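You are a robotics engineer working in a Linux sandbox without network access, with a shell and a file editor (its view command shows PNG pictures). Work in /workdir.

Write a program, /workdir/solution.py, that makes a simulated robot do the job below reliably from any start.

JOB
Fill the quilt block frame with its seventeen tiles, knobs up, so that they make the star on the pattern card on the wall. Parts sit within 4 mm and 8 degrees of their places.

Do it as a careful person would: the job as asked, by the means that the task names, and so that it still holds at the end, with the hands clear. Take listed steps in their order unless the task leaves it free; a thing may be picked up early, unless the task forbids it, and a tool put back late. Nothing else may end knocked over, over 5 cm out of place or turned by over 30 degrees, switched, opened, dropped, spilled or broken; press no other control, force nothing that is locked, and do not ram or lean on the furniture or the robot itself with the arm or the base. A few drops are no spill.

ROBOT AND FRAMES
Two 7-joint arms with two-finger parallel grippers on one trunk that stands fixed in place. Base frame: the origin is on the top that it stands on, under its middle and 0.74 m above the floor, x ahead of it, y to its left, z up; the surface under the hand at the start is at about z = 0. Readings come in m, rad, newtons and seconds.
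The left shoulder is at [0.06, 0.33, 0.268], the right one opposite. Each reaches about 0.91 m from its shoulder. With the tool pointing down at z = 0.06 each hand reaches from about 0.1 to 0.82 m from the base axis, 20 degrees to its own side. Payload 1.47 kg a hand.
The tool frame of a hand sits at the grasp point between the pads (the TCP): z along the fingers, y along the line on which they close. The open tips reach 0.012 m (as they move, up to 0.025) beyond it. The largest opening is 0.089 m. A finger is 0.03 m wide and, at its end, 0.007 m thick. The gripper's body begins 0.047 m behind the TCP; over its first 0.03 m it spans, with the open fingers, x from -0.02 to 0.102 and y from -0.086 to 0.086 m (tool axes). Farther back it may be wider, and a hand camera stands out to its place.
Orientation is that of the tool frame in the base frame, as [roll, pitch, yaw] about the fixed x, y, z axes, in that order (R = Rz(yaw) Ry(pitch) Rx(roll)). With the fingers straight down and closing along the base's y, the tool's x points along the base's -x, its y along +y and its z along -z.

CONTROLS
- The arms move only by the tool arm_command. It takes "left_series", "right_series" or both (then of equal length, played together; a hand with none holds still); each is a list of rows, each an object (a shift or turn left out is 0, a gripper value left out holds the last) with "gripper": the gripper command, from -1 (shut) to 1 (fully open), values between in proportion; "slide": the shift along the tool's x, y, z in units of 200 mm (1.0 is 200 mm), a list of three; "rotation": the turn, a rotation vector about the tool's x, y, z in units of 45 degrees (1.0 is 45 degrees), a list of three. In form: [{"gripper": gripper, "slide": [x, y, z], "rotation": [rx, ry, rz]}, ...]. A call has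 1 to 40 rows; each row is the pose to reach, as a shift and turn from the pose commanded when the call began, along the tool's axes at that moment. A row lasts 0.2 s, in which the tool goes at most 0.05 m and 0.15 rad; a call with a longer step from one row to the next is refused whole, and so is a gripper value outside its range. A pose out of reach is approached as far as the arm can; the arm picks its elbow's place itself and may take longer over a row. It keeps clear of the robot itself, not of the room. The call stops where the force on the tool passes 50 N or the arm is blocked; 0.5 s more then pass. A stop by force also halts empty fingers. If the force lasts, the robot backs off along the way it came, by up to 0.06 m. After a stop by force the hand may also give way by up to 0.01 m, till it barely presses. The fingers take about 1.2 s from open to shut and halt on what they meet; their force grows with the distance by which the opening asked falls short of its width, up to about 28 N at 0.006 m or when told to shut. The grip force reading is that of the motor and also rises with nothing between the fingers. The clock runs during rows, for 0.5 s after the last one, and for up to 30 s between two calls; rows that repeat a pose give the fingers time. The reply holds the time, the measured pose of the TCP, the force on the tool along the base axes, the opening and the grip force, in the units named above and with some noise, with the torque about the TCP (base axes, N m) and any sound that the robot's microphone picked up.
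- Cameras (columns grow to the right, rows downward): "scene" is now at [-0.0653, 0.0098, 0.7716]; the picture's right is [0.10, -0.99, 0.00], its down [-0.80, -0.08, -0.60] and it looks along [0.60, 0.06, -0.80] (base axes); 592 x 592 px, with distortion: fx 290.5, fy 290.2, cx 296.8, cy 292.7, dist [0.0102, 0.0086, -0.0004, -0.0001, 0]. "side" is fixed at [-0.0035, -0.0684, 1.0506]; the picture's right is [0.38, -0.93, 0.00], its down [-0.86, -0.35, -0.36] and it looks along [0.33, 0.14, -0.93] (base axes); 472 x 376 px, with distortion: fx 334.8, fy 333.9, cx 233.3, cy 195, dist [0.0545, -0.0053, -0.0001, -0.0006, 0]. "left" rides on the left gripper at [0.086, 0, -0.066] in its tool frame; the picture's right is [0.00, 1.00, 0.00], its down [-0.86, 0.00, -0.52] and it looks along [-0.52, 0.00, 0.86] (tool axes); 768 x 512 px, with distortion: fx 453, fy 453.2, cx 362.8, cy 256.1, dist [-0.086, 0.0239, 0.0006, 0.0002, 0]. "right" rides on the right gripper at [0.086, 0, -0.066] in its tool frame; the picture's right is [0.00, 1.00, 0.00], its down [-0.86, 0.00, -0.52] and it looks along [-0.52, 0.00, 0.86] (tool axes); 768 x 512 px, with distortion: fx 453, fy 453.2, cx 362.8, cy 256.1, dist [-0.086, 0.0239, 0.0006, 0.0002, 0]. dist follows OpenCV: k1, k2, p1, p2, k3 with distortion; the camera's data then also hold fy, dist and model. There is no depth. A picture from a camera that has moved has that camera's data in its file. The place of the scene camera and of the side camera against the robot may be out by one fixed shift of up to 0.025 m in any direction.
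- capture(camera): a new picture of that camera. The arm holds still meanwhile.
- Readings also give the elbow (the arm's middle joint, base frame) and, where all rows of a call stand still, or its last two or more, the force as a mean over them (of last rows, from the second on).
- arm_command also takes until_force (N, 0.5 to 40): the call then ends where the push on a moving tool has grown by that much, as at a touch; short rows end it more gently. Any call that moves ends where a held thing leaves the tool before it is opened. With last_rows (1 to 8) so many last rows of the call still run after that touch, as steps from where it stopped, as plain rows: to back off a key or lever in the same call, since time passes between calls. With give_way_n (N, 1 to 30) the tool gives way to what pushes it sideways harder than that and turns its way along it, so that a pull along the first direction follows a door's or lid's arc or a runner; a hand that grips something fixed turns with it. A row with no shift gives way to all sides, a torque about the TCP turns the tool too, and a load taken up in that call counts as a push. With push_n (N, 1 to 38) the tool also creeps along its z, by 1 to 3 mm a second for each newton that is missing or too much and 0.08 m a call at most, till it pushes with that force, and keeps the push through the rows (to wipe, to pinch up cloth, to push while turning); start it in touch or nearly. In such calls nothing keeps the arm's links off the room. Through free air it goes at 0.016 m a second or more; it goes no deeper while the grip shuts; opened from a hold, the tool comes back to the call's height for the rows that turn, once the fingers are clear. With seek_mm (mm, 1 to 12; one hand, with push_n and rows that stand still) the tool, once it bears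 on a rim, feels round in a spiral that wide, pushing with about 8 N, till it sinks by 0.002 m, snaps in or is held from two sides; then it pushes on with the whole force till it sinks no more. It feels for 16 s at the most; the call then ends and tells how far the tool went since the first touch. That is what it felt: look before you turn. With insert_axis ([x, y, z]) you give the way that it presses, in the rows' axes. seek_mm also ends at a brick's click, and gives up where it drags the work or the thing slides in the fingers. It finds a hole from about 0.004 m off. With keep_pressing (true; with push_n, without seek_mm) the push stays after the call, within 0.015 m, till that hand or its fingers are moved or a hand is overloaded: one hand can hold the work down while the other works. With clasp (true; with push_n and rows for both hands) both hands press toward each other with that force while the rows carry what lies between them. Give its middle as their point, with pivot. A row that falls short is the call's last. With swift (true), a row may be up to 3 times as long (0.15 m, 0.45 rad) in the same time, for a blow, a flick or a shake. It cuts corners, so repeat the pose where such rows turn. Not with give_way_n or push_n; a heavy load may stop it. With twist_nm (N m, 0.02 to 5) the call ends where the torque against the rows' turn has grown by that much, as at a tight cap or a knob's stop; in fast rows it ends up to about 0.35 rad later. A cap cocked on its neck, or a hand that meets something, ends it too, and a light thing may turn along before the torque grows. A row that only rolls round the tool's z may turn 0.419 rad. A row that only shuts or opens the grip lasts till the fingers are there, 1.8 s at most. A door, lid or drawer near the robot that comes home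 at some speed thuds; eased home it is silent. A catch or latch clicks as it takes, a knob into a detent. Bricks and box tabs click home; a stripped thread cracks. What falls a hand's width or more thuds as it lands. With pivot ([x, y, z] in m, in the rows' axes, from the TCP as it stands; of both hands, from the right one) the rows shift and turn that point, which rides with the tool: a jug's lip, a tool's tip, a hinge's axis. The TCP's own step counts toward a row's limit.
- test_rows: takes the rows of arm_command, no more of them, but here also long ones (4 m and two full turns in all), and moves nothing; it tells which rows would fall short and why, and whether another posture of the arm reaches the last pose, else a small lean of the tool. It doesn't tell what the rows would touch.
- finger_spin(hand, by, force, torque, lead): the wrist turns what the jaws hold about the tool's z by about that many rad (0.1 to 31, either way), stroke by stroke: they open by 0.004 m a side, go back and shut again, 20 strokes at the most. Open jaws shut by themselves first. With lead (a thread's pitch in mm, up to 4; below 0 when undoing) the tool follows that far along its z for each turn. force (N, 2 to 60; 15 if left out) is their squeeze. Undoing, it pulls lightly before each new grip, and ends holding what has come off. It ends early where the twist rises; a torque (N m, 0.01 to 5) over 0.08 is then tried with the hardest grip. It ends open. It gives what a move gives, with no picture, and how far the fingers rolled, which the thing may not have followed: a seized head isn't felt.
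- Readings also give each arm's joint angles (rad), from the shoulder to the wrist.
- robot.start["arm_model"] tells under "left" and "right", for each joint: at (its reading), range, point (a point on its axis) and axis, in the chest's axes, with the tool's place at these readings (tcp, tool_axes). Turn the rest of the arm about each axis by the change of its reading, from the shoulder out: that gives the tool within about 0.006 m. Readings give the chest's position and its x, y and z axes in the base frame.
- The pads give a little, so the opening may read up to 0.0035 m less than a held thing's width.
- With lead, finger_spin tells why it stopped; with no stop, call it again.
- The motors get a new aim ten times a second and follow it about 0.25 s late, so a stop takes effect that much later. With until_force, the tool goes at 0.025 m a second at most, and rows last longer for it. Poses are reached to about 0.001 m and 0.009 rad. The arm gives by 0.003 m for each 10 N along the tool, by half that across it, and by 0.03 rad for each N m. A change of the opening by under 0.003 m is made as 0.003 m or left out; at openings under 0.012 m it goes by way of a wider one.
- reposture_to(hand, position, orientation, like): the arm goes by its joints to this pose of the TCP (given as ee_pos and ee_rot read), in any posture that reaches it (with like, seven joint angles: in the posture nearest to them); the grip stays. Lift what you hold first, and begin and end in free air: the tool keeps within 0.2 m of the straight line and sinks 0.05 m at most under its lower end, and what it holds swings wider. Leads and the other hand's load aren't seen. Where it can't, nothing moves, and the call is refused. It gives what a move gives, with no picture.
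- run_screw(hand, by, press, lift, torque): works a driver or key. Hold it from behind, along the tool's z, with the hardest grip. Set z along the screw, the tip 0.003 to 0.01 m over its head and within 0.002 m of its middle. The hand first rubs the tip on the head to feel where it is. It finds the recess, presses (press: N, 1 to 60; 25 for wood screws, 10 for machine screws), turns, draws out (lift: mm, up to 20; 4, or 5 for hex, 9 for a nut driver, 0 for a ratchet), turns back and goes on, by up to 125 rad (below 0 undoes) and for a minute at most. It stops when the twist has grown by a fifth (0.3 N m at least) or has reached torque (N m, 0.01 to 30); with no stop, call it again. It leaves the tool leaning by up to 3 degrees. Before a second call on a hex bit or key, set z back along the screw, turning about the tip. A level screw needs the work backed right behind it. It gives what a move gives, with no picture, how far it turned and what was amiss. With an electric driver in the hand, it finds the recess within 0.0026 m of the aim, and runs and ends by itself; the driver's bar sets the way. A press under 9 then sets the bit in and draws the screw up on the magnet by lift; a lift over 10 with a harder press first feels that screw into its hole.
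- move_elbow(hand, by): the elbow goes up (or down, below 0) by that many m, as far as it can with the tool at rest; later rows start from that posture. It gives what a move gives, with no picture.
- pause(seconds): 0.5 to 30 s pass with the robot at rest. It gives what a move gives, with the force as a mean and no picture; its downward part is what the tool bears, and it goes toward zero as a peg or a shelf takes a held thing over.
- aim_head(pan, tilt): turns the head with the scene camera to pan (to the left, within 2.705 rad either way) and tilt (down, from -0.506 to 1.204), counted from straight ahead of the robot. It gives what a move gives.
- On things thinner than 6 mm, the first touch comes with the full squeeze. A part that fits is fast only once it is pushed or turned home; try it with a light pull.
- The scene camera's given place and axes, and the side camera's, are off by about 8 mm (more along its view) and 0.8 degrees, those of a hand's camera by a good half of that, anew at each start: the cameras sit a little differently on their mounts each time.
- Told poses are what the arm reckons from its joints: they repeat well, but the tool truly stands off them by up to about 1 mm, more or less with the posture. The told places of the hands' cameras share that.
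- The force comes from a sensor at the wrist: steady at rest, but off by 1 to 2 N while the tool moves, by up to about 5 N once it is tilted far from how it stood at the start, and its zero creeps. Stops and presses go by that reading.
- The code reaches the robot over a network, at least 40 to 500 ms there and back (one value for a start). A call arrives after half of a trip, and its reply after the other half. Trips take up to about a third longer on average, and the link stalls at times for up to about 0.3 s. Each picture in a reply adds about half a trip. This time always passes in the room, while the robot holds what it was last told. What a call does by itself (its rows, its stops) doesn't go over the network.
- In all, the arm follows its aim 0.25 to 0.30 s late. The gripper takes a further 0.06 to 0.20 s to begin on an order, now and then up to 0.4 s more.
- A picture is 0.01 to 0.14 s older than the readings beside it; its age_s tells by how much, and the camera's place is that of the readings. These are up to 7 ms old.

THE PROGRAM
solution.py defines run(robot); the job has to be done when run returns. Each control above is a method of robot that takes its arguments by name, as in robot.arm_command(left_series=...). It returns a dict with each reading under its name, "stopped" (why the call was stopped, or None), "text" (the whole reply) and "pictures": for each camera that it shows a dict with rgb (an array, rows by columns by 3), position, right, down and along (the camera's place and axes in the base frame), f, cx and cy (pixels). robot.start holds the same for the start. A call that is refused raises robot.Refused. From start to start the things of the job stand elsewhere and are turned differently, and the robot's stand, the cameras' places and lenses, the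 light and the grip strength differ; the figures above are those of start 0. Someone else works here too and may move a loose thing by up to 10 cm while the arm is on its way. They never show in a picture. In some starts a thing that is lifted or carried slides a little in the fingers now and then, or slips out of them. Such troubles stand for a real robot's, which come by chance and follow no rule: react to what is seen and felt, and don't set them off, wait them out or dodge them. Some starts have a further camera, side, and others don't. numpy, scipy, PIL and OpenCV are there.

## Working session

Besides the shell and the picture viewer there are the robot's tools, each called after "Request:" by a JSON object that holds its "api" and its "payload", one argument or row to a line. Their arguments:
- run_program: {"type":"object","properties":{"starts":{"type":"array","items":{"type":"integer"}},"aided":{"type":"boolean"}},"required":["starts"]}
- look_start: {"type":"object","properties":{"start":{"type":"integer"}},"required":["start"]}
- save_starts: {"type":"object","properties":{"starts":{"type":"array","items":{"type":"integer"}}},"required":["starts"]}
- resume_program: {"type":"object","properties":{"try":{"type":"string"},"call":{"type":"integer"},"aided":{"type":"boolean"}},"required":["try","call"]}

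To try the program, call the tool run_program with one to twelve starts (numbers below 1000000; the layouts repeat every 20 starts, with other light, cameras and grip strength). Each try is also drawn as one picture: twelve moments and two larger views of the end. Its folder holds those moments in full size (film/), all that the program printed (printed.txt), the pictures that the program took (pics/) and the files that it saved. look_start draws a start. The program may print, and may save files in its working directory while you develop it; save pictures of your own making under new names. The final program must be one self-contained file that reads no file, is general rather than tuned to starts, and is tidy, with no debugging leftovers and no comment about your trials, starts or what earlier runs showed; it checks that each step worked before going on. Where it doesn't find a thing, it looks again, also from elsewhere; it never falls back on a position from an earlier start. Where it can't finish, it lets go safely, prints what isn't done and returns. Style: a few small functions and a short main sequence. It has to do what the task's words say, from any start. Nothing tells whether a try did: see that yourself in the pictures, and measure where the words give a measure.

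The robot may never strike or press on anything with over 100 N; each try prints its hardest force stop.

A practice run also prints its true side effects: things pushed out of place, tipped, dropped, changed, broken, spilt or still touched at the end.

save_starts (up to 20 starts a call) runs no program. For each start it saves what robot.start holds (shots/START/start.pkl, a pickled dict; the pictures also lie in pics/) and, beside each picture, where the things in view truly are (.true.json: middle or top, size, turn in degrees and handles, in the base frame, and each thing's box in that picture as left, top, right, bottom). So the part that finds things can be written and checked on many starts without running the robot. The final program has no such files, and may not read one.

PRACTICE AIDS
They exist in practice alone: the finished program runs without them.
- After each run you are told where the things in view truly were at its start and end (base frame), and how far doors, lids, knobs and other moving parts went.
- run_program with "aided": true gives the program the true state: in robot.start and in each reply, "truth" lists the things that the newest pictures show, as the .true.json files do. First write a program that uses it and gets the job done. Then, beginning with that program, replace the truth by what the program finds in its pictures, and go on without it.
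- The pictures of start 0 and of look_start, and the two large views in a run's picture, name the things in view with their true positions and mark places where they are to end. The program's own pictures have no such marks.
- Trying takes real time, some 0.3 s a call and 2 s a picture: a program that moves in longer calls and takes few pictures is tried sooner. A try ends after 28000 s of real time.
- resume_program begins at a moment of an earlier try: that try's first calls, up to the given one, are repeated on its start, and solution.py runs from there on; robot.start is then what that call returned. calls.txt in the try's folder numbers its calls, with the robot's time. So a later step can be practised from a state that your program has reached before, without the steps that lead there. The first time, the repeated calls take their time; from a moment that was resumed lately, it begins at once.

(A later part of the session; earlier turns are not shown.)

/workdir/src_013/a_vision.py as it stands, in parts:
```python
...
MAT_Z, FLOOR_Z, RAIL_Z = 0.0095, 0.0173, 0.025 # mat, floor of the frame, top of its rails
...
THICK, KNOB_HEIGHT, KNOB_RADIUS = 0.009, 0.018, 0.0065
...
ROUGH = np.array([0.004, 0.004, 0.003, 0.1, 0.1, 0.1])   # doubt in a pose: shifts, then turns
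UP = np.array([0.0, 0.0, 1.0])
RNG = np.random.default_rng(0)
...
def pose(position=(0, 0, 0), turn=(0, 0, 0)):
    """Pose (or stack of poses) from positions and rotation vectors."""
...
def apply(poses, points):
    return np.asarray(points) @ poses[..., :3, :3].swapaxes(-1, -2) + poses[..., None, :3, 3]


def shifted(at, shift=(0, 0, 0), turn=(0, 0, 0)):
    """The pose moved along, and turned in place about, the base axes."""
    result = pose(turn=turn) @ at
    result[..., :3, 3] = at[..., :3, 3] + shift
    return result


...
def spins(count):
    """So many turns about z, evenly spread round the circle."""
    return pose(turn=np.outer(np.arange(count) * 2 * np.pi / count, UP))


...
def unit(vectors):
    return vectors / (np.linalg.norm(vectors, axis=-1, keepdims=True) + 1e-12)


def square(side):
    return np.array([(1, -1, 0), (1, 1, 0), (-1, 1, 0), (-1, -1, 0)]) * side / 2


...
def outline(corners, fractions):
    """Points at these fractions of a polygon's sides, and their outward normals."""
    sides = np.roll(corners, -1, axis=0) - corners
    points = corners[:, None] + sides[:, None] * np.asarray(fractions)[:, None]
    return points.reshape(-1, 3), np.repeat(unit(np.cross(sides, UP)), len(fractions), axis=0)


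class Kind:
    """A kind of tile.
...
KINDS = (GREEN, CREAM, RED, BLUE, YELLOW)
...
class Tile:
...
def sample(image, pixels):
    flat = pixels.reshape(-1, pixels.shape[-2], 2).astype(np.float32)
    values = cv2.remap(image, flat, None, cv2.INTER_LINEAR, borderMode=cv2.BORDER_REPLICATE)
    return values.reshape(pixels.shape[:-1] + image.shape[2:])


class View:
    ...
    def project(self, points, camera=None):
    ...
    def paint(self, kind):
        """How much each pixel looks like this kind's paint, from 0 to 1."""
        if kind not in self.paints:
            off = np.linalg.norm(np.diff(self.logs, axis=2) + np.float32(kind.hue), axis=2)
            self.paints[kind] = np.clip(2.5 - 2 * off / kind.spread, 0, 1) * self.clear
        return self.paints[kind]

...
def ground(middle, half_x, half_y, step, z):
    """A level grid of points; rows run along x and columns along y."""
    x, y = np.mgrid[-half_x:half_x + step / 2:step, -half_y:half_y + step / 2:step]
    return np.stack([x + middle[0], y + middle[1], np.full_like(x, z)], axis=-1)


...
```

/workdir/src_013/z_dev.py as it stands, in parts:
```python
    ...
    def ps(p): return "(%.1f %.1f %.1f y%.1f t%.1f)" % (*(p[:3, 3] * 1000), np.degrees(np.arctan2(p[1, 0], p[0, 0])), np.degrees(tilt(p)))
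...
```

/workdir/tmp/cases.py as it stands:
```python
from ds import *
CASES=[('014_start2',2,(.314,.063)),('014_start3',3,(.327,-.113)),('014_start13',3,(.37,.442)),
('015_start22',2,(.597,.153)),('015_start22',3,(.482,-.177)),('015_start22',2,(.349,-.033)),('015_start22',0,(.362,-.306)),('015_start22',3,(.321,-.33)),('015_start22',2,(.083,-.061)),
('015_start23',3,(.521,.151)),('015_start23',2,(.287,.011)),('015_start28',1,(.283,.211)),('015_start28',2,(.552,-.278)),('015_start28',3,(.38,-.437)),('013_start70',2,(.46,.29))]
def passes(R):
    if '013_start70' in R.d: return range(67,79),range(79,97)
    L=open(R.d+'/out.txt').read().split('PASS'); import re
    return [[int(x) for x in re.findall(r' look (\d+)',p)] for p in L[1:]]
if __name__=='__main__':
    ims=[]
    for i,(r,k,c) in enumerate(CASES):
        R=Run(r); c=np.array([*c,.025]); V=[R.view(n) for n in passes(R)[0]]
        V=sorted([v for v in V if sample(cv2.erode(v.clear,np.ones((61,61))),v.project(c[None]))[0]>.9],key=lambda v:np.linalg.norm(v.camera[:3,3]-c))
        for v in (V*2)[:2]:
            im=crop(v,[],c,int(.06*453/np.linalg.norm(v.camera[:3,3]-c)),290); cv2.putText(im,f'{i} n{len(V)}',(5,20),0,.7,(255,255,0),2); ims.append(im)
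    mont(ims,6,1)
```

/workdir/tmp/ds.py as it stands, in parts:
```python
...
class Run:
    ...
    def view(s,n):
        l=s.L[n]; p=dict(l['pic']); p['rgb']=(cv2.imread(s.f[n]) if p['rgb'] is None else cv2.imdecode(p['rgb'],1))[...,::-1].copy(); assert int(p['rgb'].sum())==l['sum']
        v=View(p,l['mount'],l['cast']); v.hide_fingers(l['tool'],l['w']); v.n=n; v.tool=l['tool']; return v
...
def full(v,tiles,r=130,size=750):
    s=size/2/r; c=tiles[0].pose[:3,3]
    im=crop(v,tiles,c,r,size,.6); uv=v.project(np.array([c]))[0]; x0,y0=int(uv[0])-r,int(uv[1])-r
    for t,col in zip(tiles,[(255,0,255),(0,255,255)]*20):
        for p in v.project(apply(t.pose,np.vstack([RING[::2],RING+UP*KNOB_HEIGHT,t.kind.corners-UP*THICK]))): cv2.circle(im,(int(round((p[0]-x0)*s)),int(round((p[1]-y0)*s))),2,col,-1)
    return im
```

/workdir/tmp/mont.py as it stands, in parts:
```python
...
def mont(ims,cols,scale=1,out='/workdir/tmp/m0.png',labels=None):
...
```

View /workdir/tmp/m0.png

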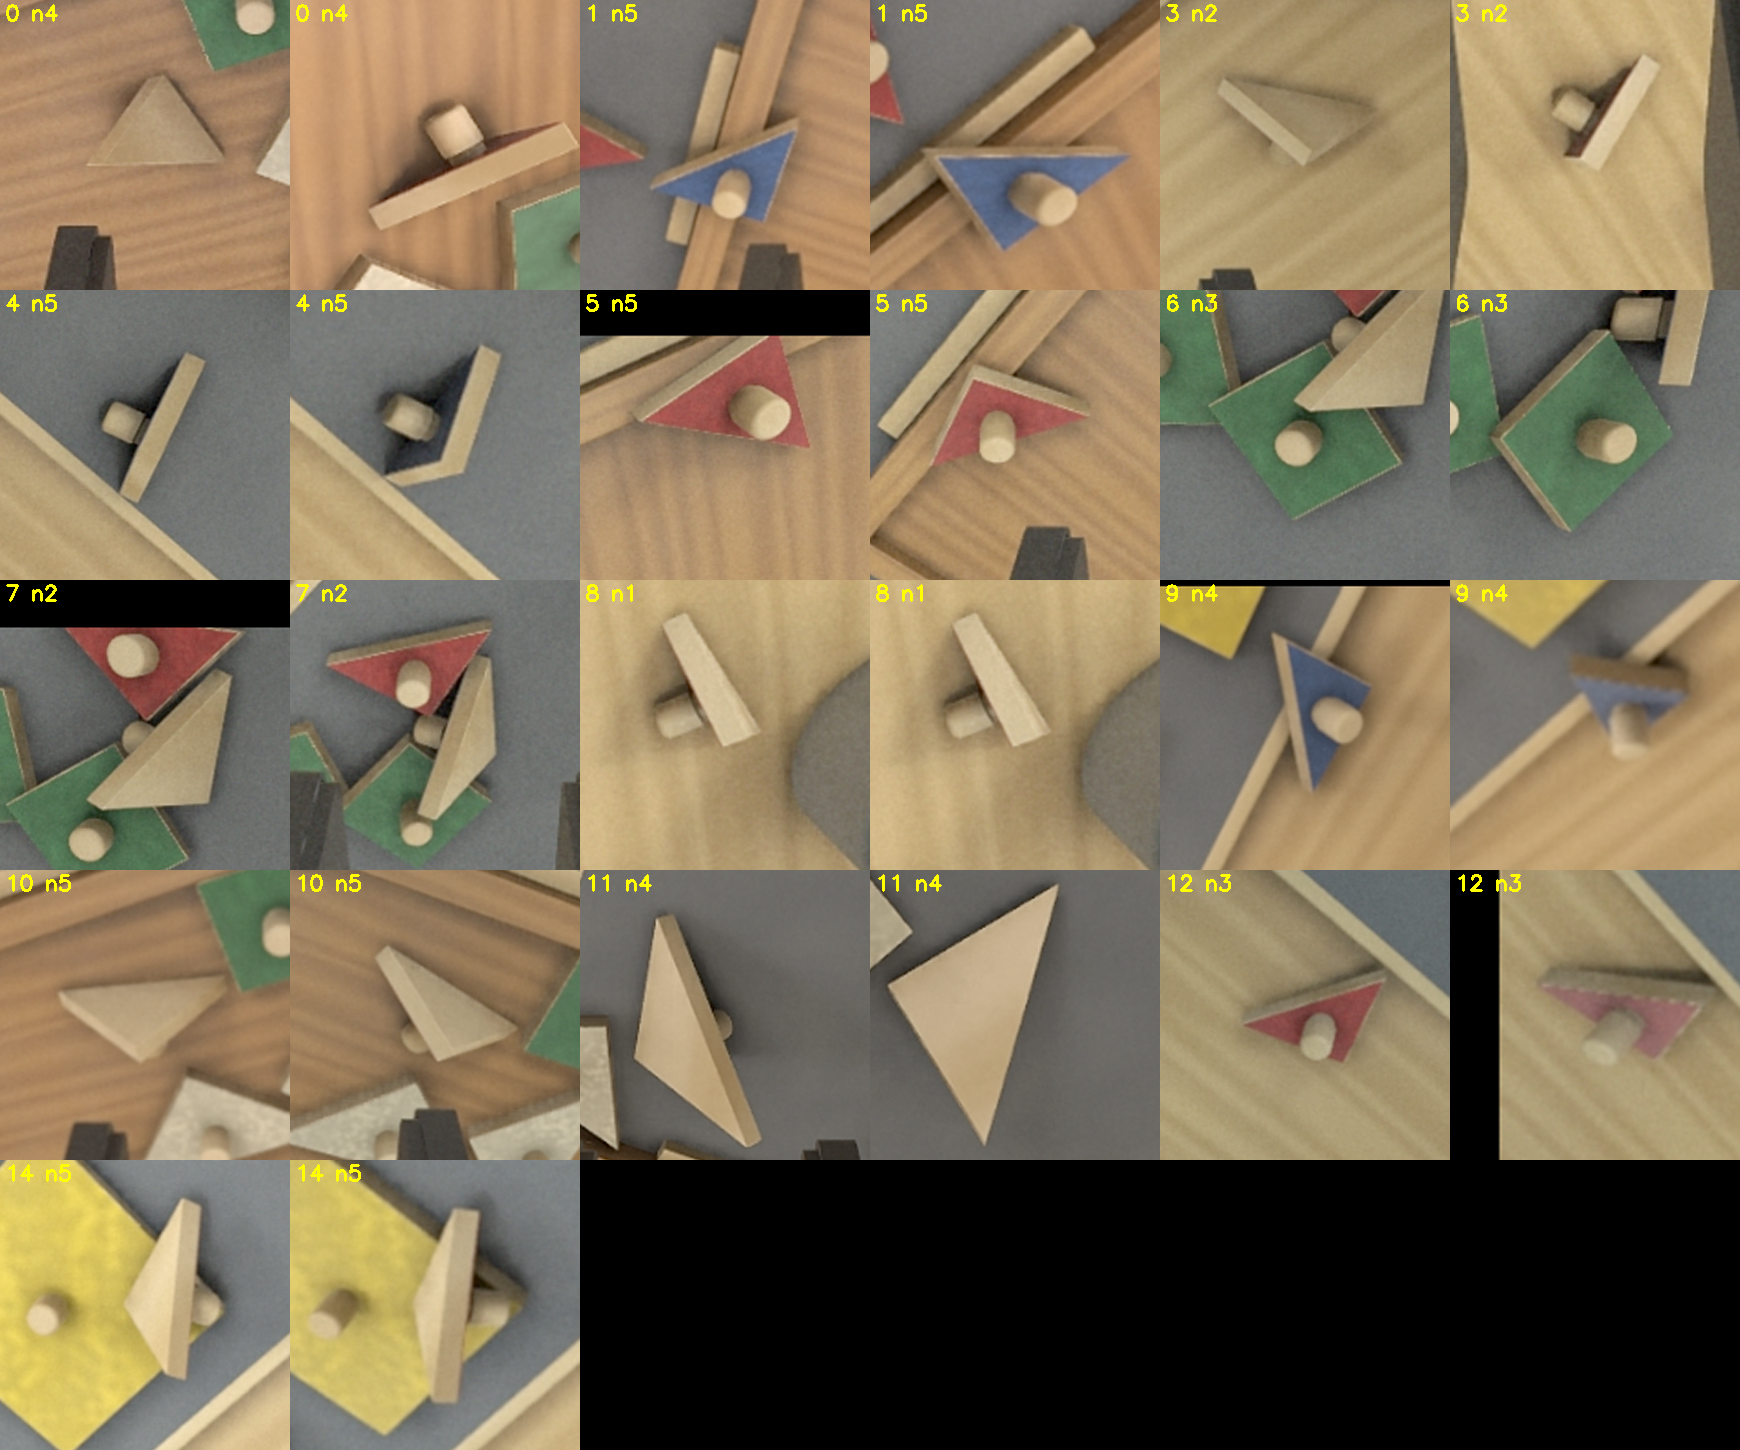

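```bash
cd /workdir/tmp; cat > y1.py <<'E'
from cases import *
BARE=Kind("bare wood",square(.05),(0.16,0.33),0.12,None)
ims=[]
for r in sorted({c[0] for c in CASES}):
    R=Run(r); P=passes(R); V=[R.view(n) for p in P for n in p]
    grid=ground(R.L[P[0][0]]['frame'][:2,3],.33,.55,.003,.03)
    px=[v.project(grid) for v in V]; cl=[sample(v.clear,p) for v,p in zip(V,px)]; cover=sum(cl)
    m=sum(sample(v.paint(BARE),p) for v,p in zip(V,px))/np.maximum(cover,1)
    L=np.array([np.where(c[...,None]>.9,sample(v.logs,p),np.nan) for v,p,c in zip(V,px,cl)]); H=-np.diff(L,axis=3)
    im=cv2.cvtColor(np.uint8(255*m.clip(0,1)),cv2.COLOR_GRAY2RGB)
    for rr,k,c in CASES:
        if rr==r:
            i,j=np.int32((np.array(c)-grid[0,0,:2])/.003); cv2.circle(im,(int(j),int(i)),14,(255,0,0),1)
    f=lambda a:np.nanmedian(a.reshape(-1,2),axis=0)
    print(r,'table',f(H[:,175:200,100:260]),f(H[:,30:50,130:230]),'floor',f(H[:,105:125,170:185]))
    ims.append(im)
mont(ims,3,1.6)
E
python3 y1.py 2>&1 | grep -v Warn
```

```text
013_start70 table [0.22 0.43] [0.21 0.41] floor [0.32 0.43]
014_start13 table [0.22 0.43] [0.21 0.41] floor [0.31 0.42]
014_start2 table [0.21 0.43] [0.21 0.41] floor [0.32 0.44]
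014_start3 table [0.21 0.43] [0.2  0.41] floor [0.32 0.45]
015_start22 table [0.22 0.43] [0.21 0.41] floor [0.32 0.44]
015_start23 table [0.22 0.43] [0.21 0.41] floor [0.31 0.4 ]
015_start28 table [0.22 0.43] [0.21 0.41] floor [0.33 0.44]
```

View /workdir/tmp/m0.png

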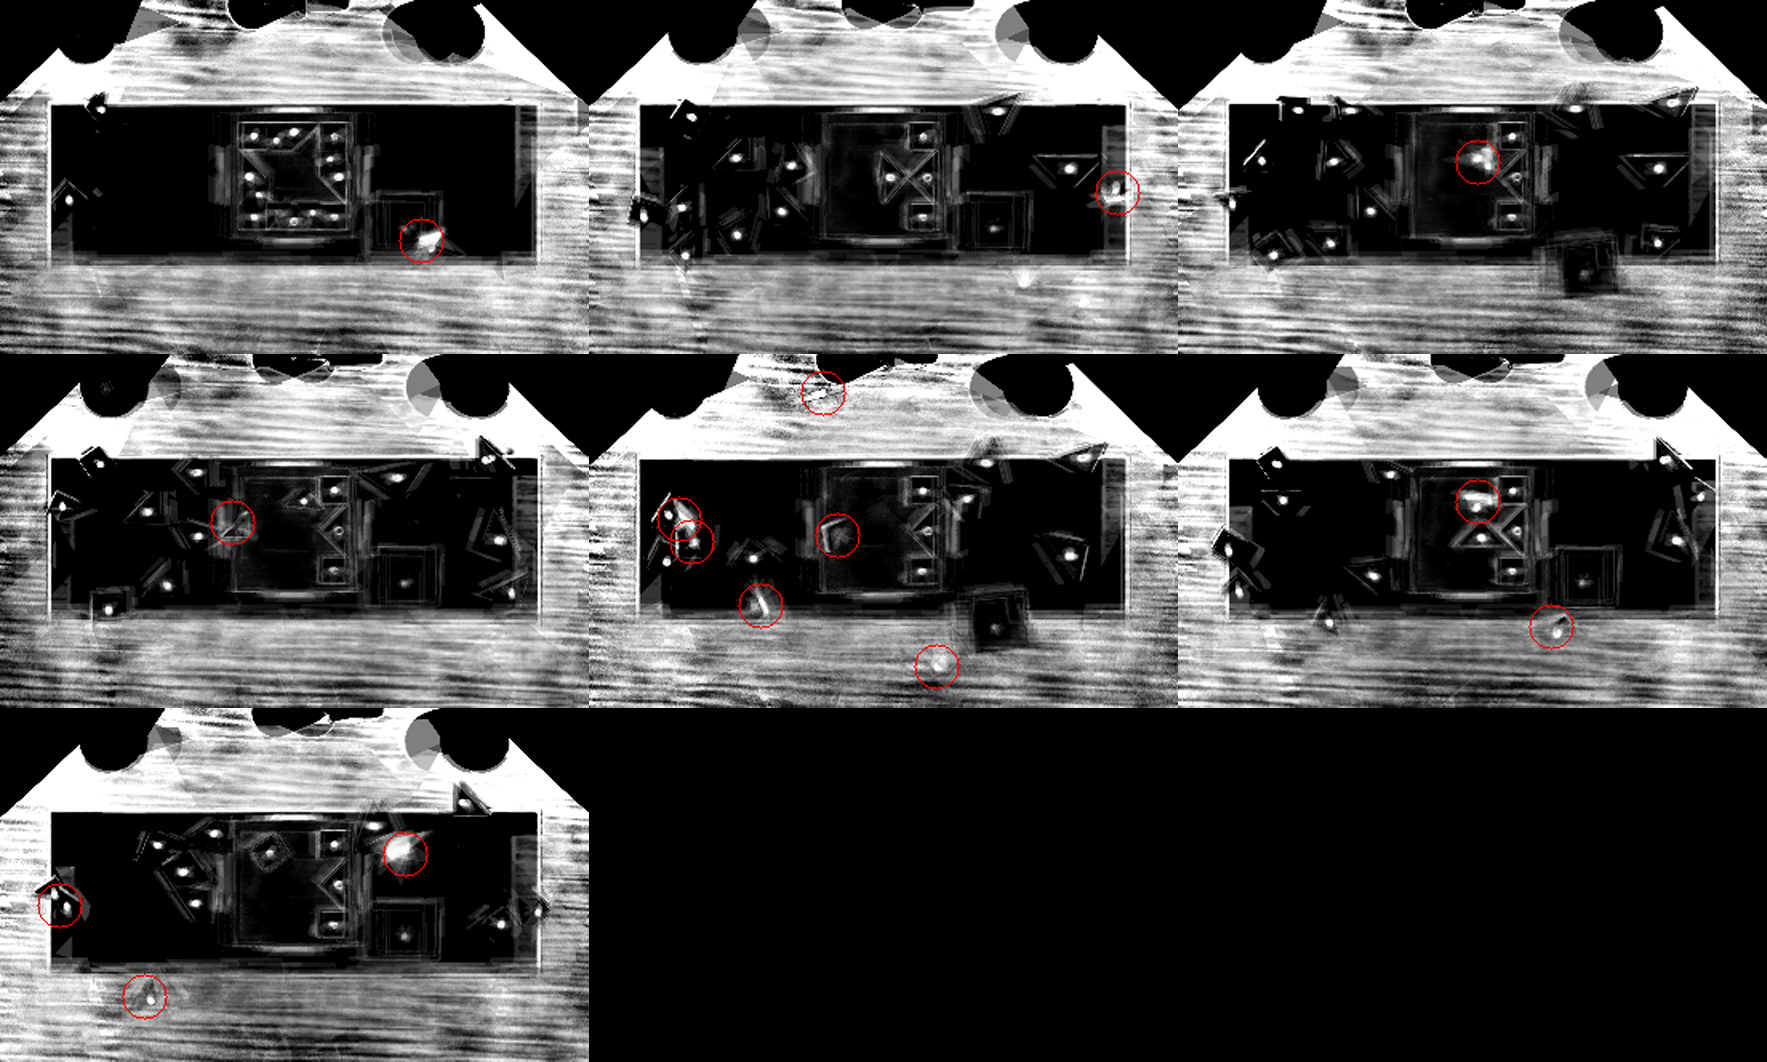

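```bash
cd /workdir/tmp; cat > y2.py <<'E'
from cases import *
BARE=Kind("bare wood",square(.05),(0.16,0.33),0.2,None)
def anneal(score,guesses,spread,rounds=7):
    count=1600
    for shrink in 0.6**np.arange(rounds):
        noise=RNG.normal(size=(count,6))*spread*shrink; noise[:len(guesses)]=0
        poses=shifted(guesses[np.arange(count)%len(guesses)],noise[:,:3],noise[:,3:])
        guesses,count=poses[np.argsort(-score(poses))[:30]],450
    return guesses[0]
def rim(kind,view,poses):
    points,normals=kind.points[1::3],kind.normals[1::3]
    rays=apply(np.linalg.inv(poses),[view.camera[:3,3]])-points
    return points-THICK*UP*((rays*normals).sum(-1)*rays[...,2]>0)[...,None],normals
def sil(kind,views,poses):
    total,seen=0,5
    for view in views:
        r,n=rim(kind,view,poses)
        inside,outside=(view.project(apply(poses,r+s*n)) for s in(-.002,.002))
        c=np.linalg.norm(sample(view.logs,inside)-sample(view.logs,outside),axis=-1)
        vis=sample(view.clear,outside)
        total=total+(np.minimum(c/.25,1)*sample(view.paint(BARE),inside)*vis).sum(1); seen=seen+vis.sum(1)
    return total/seen
def rests(kind):
    o=[]
    for p,n in zip(*outline(kind.corners,[.5])):
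        d=p@n; a=np.arctan2(KNOB_HEIGHT,KNOB_RADIUS-d)
        o.append(spins(24)@pose((d*np.sin(a)-THICK)*UP,a*np.cross(UP,n)))
    return o[::kind.symmetry]
OV=[0,2,3,4,7,8,10,11,14]
if __name__=='__main__':
  ims=[];OUT={}
  for i in OV:
    r,k,c=CASES[i]; R=Run(r); kind=KINDS[k]; c=np.array([*c,.021]); V=[R.view(n) for p in passes(R) for n in p]
    V=sorted([v for v in V if sample(v.clear,v.project(c+kind.points)).mean()>.8],key=lambda v:np.linalg.norm(v.camera[:3,3]-c))[:6]
    f=lambda p:sil(kind,V,p)
    B=np.array([anneal(f,pose(c)@g,np.array([.012,.012,.005,.1,.1,.2])) for g in rests(kind)*3]); s=f(B); b=B[s.argmax()]; OUT[i]=b
    H=np.vstack([-np.diff(sample(v.logs,v.project(apply(b,kind.points*.7-THICK*UP))),axis=1) for v in V if unit(apply(np.linalg.inv(b),[v.camera[:3,3]]))[0,2]<-.2] or [np.zeros((1,2))])
    print(i,len(V),ps(b),s,np.percentile(H,(10,50,90),axis=0).T.ravel())
    for v in (V*2)[:2]: ims.append(full(v,[Tile(kind,b)],int(.05*453/np.linalg.norm(v.camera[:3,3]-c)),290))
  pickle.dump(OUT,open('y2.pkl','wb')); mont(ims,6,1)
E
time python3 y2.py
```

```text
0 6 (309.2 68.6 28.3 y-3.7 t71.9) [0.66 0.66 0.67 0.63 0.65 0.65 0.64 0.62 0.66] [0.18 0.19 0.21 0.33 0.35 0.37]
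2 3 (383.7 451.4 19.6 y-56.3 t58.4) [0.7  0.69 0.73 0.7  0.74 0.71 0.67 0.73 0.73] [0.01 0.17 0.19 0.   0.31 0.34]
3 6 (596.3 152.5 10.8 y131.0 t72.0) [0.74 0.6  0.63 0.71 0.6  0.61 0.74 0.6  0.59] [0.2  0.22 0.24 0.35 0.38 0.41]
4 6 (481.8 -176.6 22.4 y90.6 t72.2) [0.63 0.65 0.6  0.71 0.64 0.59 0.7  0.63 0.6 ] [0.17 0.18 0.2  0.31 0.33 0.37]
7 3 (322.5 -318.4 22.6 y-110.5 t62.7) [0.55 0.74 0.58 0.61 0.71 0.59 0.6  0.59 0.59] [0.14 0.16 0.19 0.29 0.32 0.38]
8 1 (90.2 -68.2 21.7 y76.7 t57.6) [0.77 0.69 0.75 0.77 0.69 0.72 0.77 0.69 0.78] [0.15 0.16 0.22 0.26 0.27 0.32]
10 6 (285.9 10.4 28.0 y169.3 t77.1) [0.8  0.66 0.66 0.82 0.67 0.69 0.79 0.67 0.68] [0.15 0.16 0.18 0.27 0.28 0.3 ]
11 6 (273.9 197.4 24.7 y66.8 t43.2) [0.57 0.53 0.95 0.61 0.53 0.94 0.65 0.54 0.95] [0.13 0.14 0.17 0.23 0.25 0.33]
14 6 (463.7 303.8 32.1 y75.9 t59.6) [0.64 0.6  0.91 0.6  0.54 0.82 0.66 0.56 0.9 ] [0.16 0.17 0.18 0.28 0.32 0.36]
real	0m10.081s
user	0m9.988s
sys	0m0.240s
```

View /workdir/tmp/m0.png

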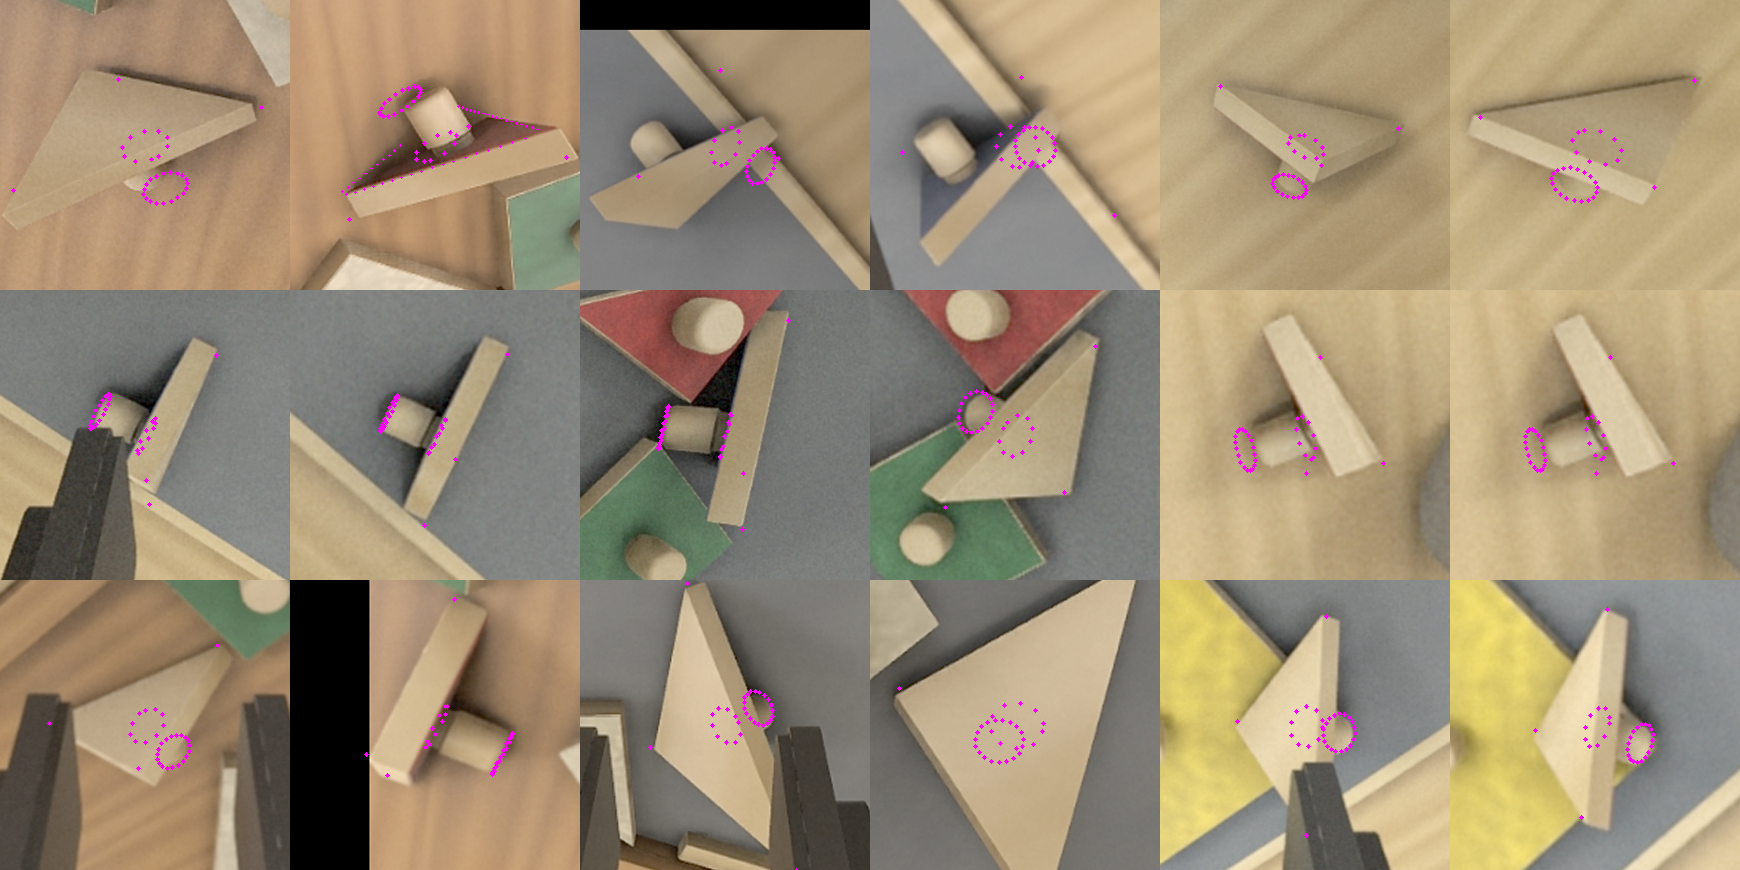

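```bash
cd /workdir/tmp; cat > y3.py <<'E'
from y2 import *
import multiprocessing as mp; cv2.setNumThreads(1)
BARE=Kind("bare wood",square(.05),(0.17,0.31),0.13,None)
def ev(kind,view,poses):
    points,normals=kind.points[1::3],kind.normals[1::3]
    rays=apply(np.linalg.inv(poses),[view.camera[:3,3]])-points
    back=((rays*normals).sum(-1)*rays[...,2]>0)[...,None]
    rim,out=points-THICK*UP*back,0.001*(normals+UP-2*UP*back)
    def change(step):
        return np.linalg.norm(np.subtract(*(sample(view.logs,view.project(apply(poses,rim+s))) for s in (step,-step))),axis=-1)
    across,along=change(out),change(0.0014*np.cross(UP,normals))
    body=view.project(apply(poses,0.85*points-0.7*THICK*UP))
    bare=np.where((rays[...,2]>0)&~back[...,0],1,sample(view.paint(BARE),body))
    return (across-along)/(across+along+EPS)*(0.3+0.7*bare),sample(view.clear,body)
EPS=.05
def sil(kind,views,poses):
    total,seen=0,0.3*len(kind.points[1::3])
    for v in views:
        c,vis=ev(kind,v,poses); total=total+(c*vis).sum(1); seen=seen+vis.sum(1)
    return total/seen
def spots(views,grid):
    px=[v.project(grid) for v in views]; cover=sum(sample(v.clear,p) for v,p in zip(views,px))
    b=sum(sample(v.paint(BARE),p) for v,p in zip(views,px))/np.maximum(cover,1)
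    b=cv2.morphologyEx(cv2.GaussianBlur(b,(0,0),3),cv2.MORPH_TOPHAT,np.ones((21,21)))*(grid[...,0]>.09)*(cover>1.5)
    for _ in range(30):
        s=grid.reshape(-1,3)[b.argmax()]; yield s,b.max(); b=b*(np.linalg.norm(grid-s,axis=2)>.03)
def one(a):
    r,k=a; R=Run(r); P=passes(R); V=[R.view(n) for p in P for n in p]; kind=KINDS[k]
    grid=ground(R.L[P[0][0]]['frame'][:2,3],.33,.55,.003,MAT_Z+THICK); res=[]
    for j,(c,m) in enumerate(spots(V,grid+.01*UP)):
        c=c-.008*UP
        N=sorted(V,key=lambda v:-sample(v.clear,v.project(c+kind.points)).mean()+np.linalg.norm(v.camera[:3,3]-c))[:6]
        f=lambda p:sil(kind,N,p)
        B=np.array([anneal(f,pose(c)@g,2*ROUGH) for g in rests(kind)]); s=f(B); b=B[s.argmax()]
        lab=[i for i in OV if CASES[i][0]==r and np.linalg.norm(b[:2,3]-CASES[i][2])<.025]
        res.append((s.max(),j,m,b,lab))
    res.sort(key=lambda x:-x[0])
    return f'{r} {k}\n'+'\n'.join('   %.2f #%d %.2f %s %s'%(s,j,m,ps(b),lab) for n,(s,j,m,b,lab) in enumerate(res) if lab or sum(not x[4] for x in res[:n])<2)
if __name__=='__main__':
    with mp.Pool(2) as p: print('\n'.join(p.map(one,[(r,1 if r=='015_start28' else 2) for r in sorted({c[0] for c in CASES})],1)))
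E
export OMP_NUM_THREADS=1 OPENBLAS_NUM_THREADS=1; time python3 y3.py
```

```text
013_start70 2
   0.78 #9 0.28 (457.2 -410.6 10.4 y40.6 t81.6) []
   0.74 #0 0.68 (463.8 303.5 32.7 y80.6 t61.7) [14]
   0.74 #2 0.38 (426.3 -413.8 27.5 y153.4 t79.9) []
   0.49 #14 0.25 (461.7 304.2 29.8 y59.9 t81.9) [14]
014_start13 2
   0.74 #17 0.28 (237.4 -463.3 21.9 y163.4 t81.2) []
   0.72 #20 0.26 (221.5 463.9 33.3 y-7.8 t80.5) []
   0.66 #1 0.51 (377.6 431.9 24.9 y117.3 t58.4) [2]
014_start2 2
   0.77 #21 0.26 (457.8 -412.6 17.0 y153.8 t81.4) []
   0.72 #28 0.22 (223.9 -411.2 10.4 y-9.7 t81.2) []
   0.63 #0 0.57 (304.3 69.5 32.7 y-20.3 t56.5) [0]
   0.37 #18 0.28 (307.7 66.9 33.2 y-1.5 t67.1) [0]
   0.34 #26 0.24 (302.0 82.8 17.7 y46.3 t71.4) [0]
014_start3 2
   0.77 #22 0.25 (427.6 -461.2 13.8 y-9.6 t80.2) []
   0.75 #27 0.24 (239.9 459.7 3.9 y-159.3 t82.5) []
015_start22 2
   0.82 #0 0.69 (322.1 -318.2 22.5 y-109.2 t60.9) [7]
   0.76 #18 0.27 (418.4 -411.8 13.9 y-11.1 t81.5) []
   0.75 #28 0.22 (448.6 -411.9 12.6 y-7.8 t82.6) []
   0.70 #2 0.50 (481.0 -176.2 21.2 y111.4 t73.5) [4]
   0.67 #5 0.38 (319.7 -319.9 24.3 y-109.9 t62.9) [7]
   0.57 #14 0.29 (596.8 154.4 11.7 y109.9 t74.0) [3]
   0.49 #15 0.29 (327.9 -314.0 26.4 y-112.3 t57.4) [7]
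015_start23 2
   0.75 #20 0.24 (197.3 -147.6 18.7 y1.7 t77.3) []
   0.74 #21 0.24 (223.9 463.7 26.3 y16.0 t79.5) []
   0.74 #0 0.63 (285.4 11.1 29.8 y165.4 t74.4) [10]
   0.73 #2 0.49 (285.2 10.9 29.3 y164.8 t71.4) [10]
015_start28 1
   0.82 #0 0.74 (274.2 196.0 25.6 y68.9 t45.2) [11]
   0.64 #26 0.22 (272.3 197.3 25.7 y69.3 t54.5) [11]
   0.64 #6 0.39 (273.8 199.0 27.6 y67.2 t46.3) [11]
   0.63 #18 0.25 (224.1 465.6 29.1 y14.2 t76.2) []
   0.61 #19 0.24 (324.0 463.0 21.9 y-103.4 t79.8) []
   0.53 #15 0.27 (273.5 192.5 30.5 y61.4 t32.4) [11]
real	0m47.966s
user	1m23.327s
sys	0m0.498s
```

```bash
cd /workdir/tmp; export OMP_NUM_THREADS=1 OPENBLAS_NUM_THREADS=1; sed -i 's/,sample(view.clear,body)$/,sample(view.clear,body)*np.abs(unit(rays)[...,2])/; s/0.001\*(normals+UP/D*(normals+UP/; s/change(0.0014\*np/change(1.4*D*np/; s/^EPS=.05/EPS=float(sys.argv[1]); D=float(sys.argv[2])/' y3.py; sed -i 's/if lab or sum/if (lab and lab not in [x[4] for x in res[:n]]) or not lab and sum/; s/res\[:n\])<2/res[:n])<1/' y3.py; for a in ".05 .001" ".08 .0017"; do python3 y3.py $a | tr '\n' ' ' | sed 's/ 01/\n01/g; s/  */ /g'; echo; echo; done
```

```text
013_start70 2 0.72 #0 0.68 (463.6 303.5 32.9 y80.4 t61.1) [14] 0.51 #6 0.31 (208.5 54.6 14.8 y-148.3 t89.4) []
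014_start13 2 0.63 #1 0.51 (377.9 432.4 26.2 y119.9 t57.0) [2] 0.56 #5 0.40 (525.5 262.3 12.8 y-170.1 t88.1) []
014_start2 2 0.62 #0 0.57 (304.4 69.7 32.7 y-19.7 t56.0) [0] 0.47 #22 0.26 (193.3 -167.6 28.2 y72.4 t82.6) []
014_start3 2 0.50 #27 0.24 (214.7 444.6 22.0 y-31.9 t56.8) []
015_start22 2 0.76 #0 0.69 (321.4 -318.7 22.0 y-107.9 t60.1) [7] 0.65 #2 0.50 (479.7 -176.0 20.5 y113.3 t72.3) [4] 0.56 #14 0.29 (591.9 160.9 13.1 y136.3 t79.4) [3] 0.48 #28 0.22 (445.8 -412.5 7.1 y49.5 t71.5) []
015_start23 2 0.72 #0 0.63 (285.5 11.1 29.8 y165.5 t71.8) [10] 0.51 #27 0.23 (214.2 -443.0 22.3 y39.3 t38.1) []
015_start28 1 0.81 #0 0.74 (274.5 196.6 26.1 y69.5 t46.1) [11] 0.49 #21 0.24 (184.5 383.5 20.1 y136.4 t40.6) [] 

013_start70 2 0.69 #0 0.68 (463.8 303.2 32.9 y79.6 t60.5) [14] 0.51 #6 0.31 (207.9 53.9 16.0 y-118.2 t87.6) []
014_start13 2 0.60 #1 0.51 (377.6 431.9 27.3 y118.8 t58.0) [2] 0.53 #5 0.40 (525.3 262.9 12.4 y32.8 t85.9) []
014_start2 2 0.58 #0 0.57 (306.5 68.7 31.6 y-16.2 t61.0) [0] 0.47 #28 0.22 (210.8 -395.8 23.2 y60.1 t56.5) []
014_start3 2 0.51 #27 0.24 (214.2 443.8 28.6 y-42.1 t37.5) []
015_start22 2 0.73 #0 0.69 (320.8 -317.9 21.3 y-104.9 t57.6) [7] 0.64 #2 0.50 (479.8 -175.9 21.3 y110.2 t70.6) [4] 0.55 #14 0.29 (589.3 166.2 14.2 y135.5 t77.6) [3] 0.47 #9 0.32 (190.1 480.7 33.8 y106.9 t62.0) []
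015_start23 2 0.69 #0 0.63 (284.7 10.4 30.4 y165.2 t72.2) [10] 0.50 #27 0.23 (211.1 -443.8 13.3 y52.1 t48.8) []
015_start28 1 0.79 #0 0.74 (274.8 196.3 26.7 y69.7 t46.4) [11] 0.47 #21 0.24 (178.6 377.7 20.4 y135.3 t46.4) [] 
```

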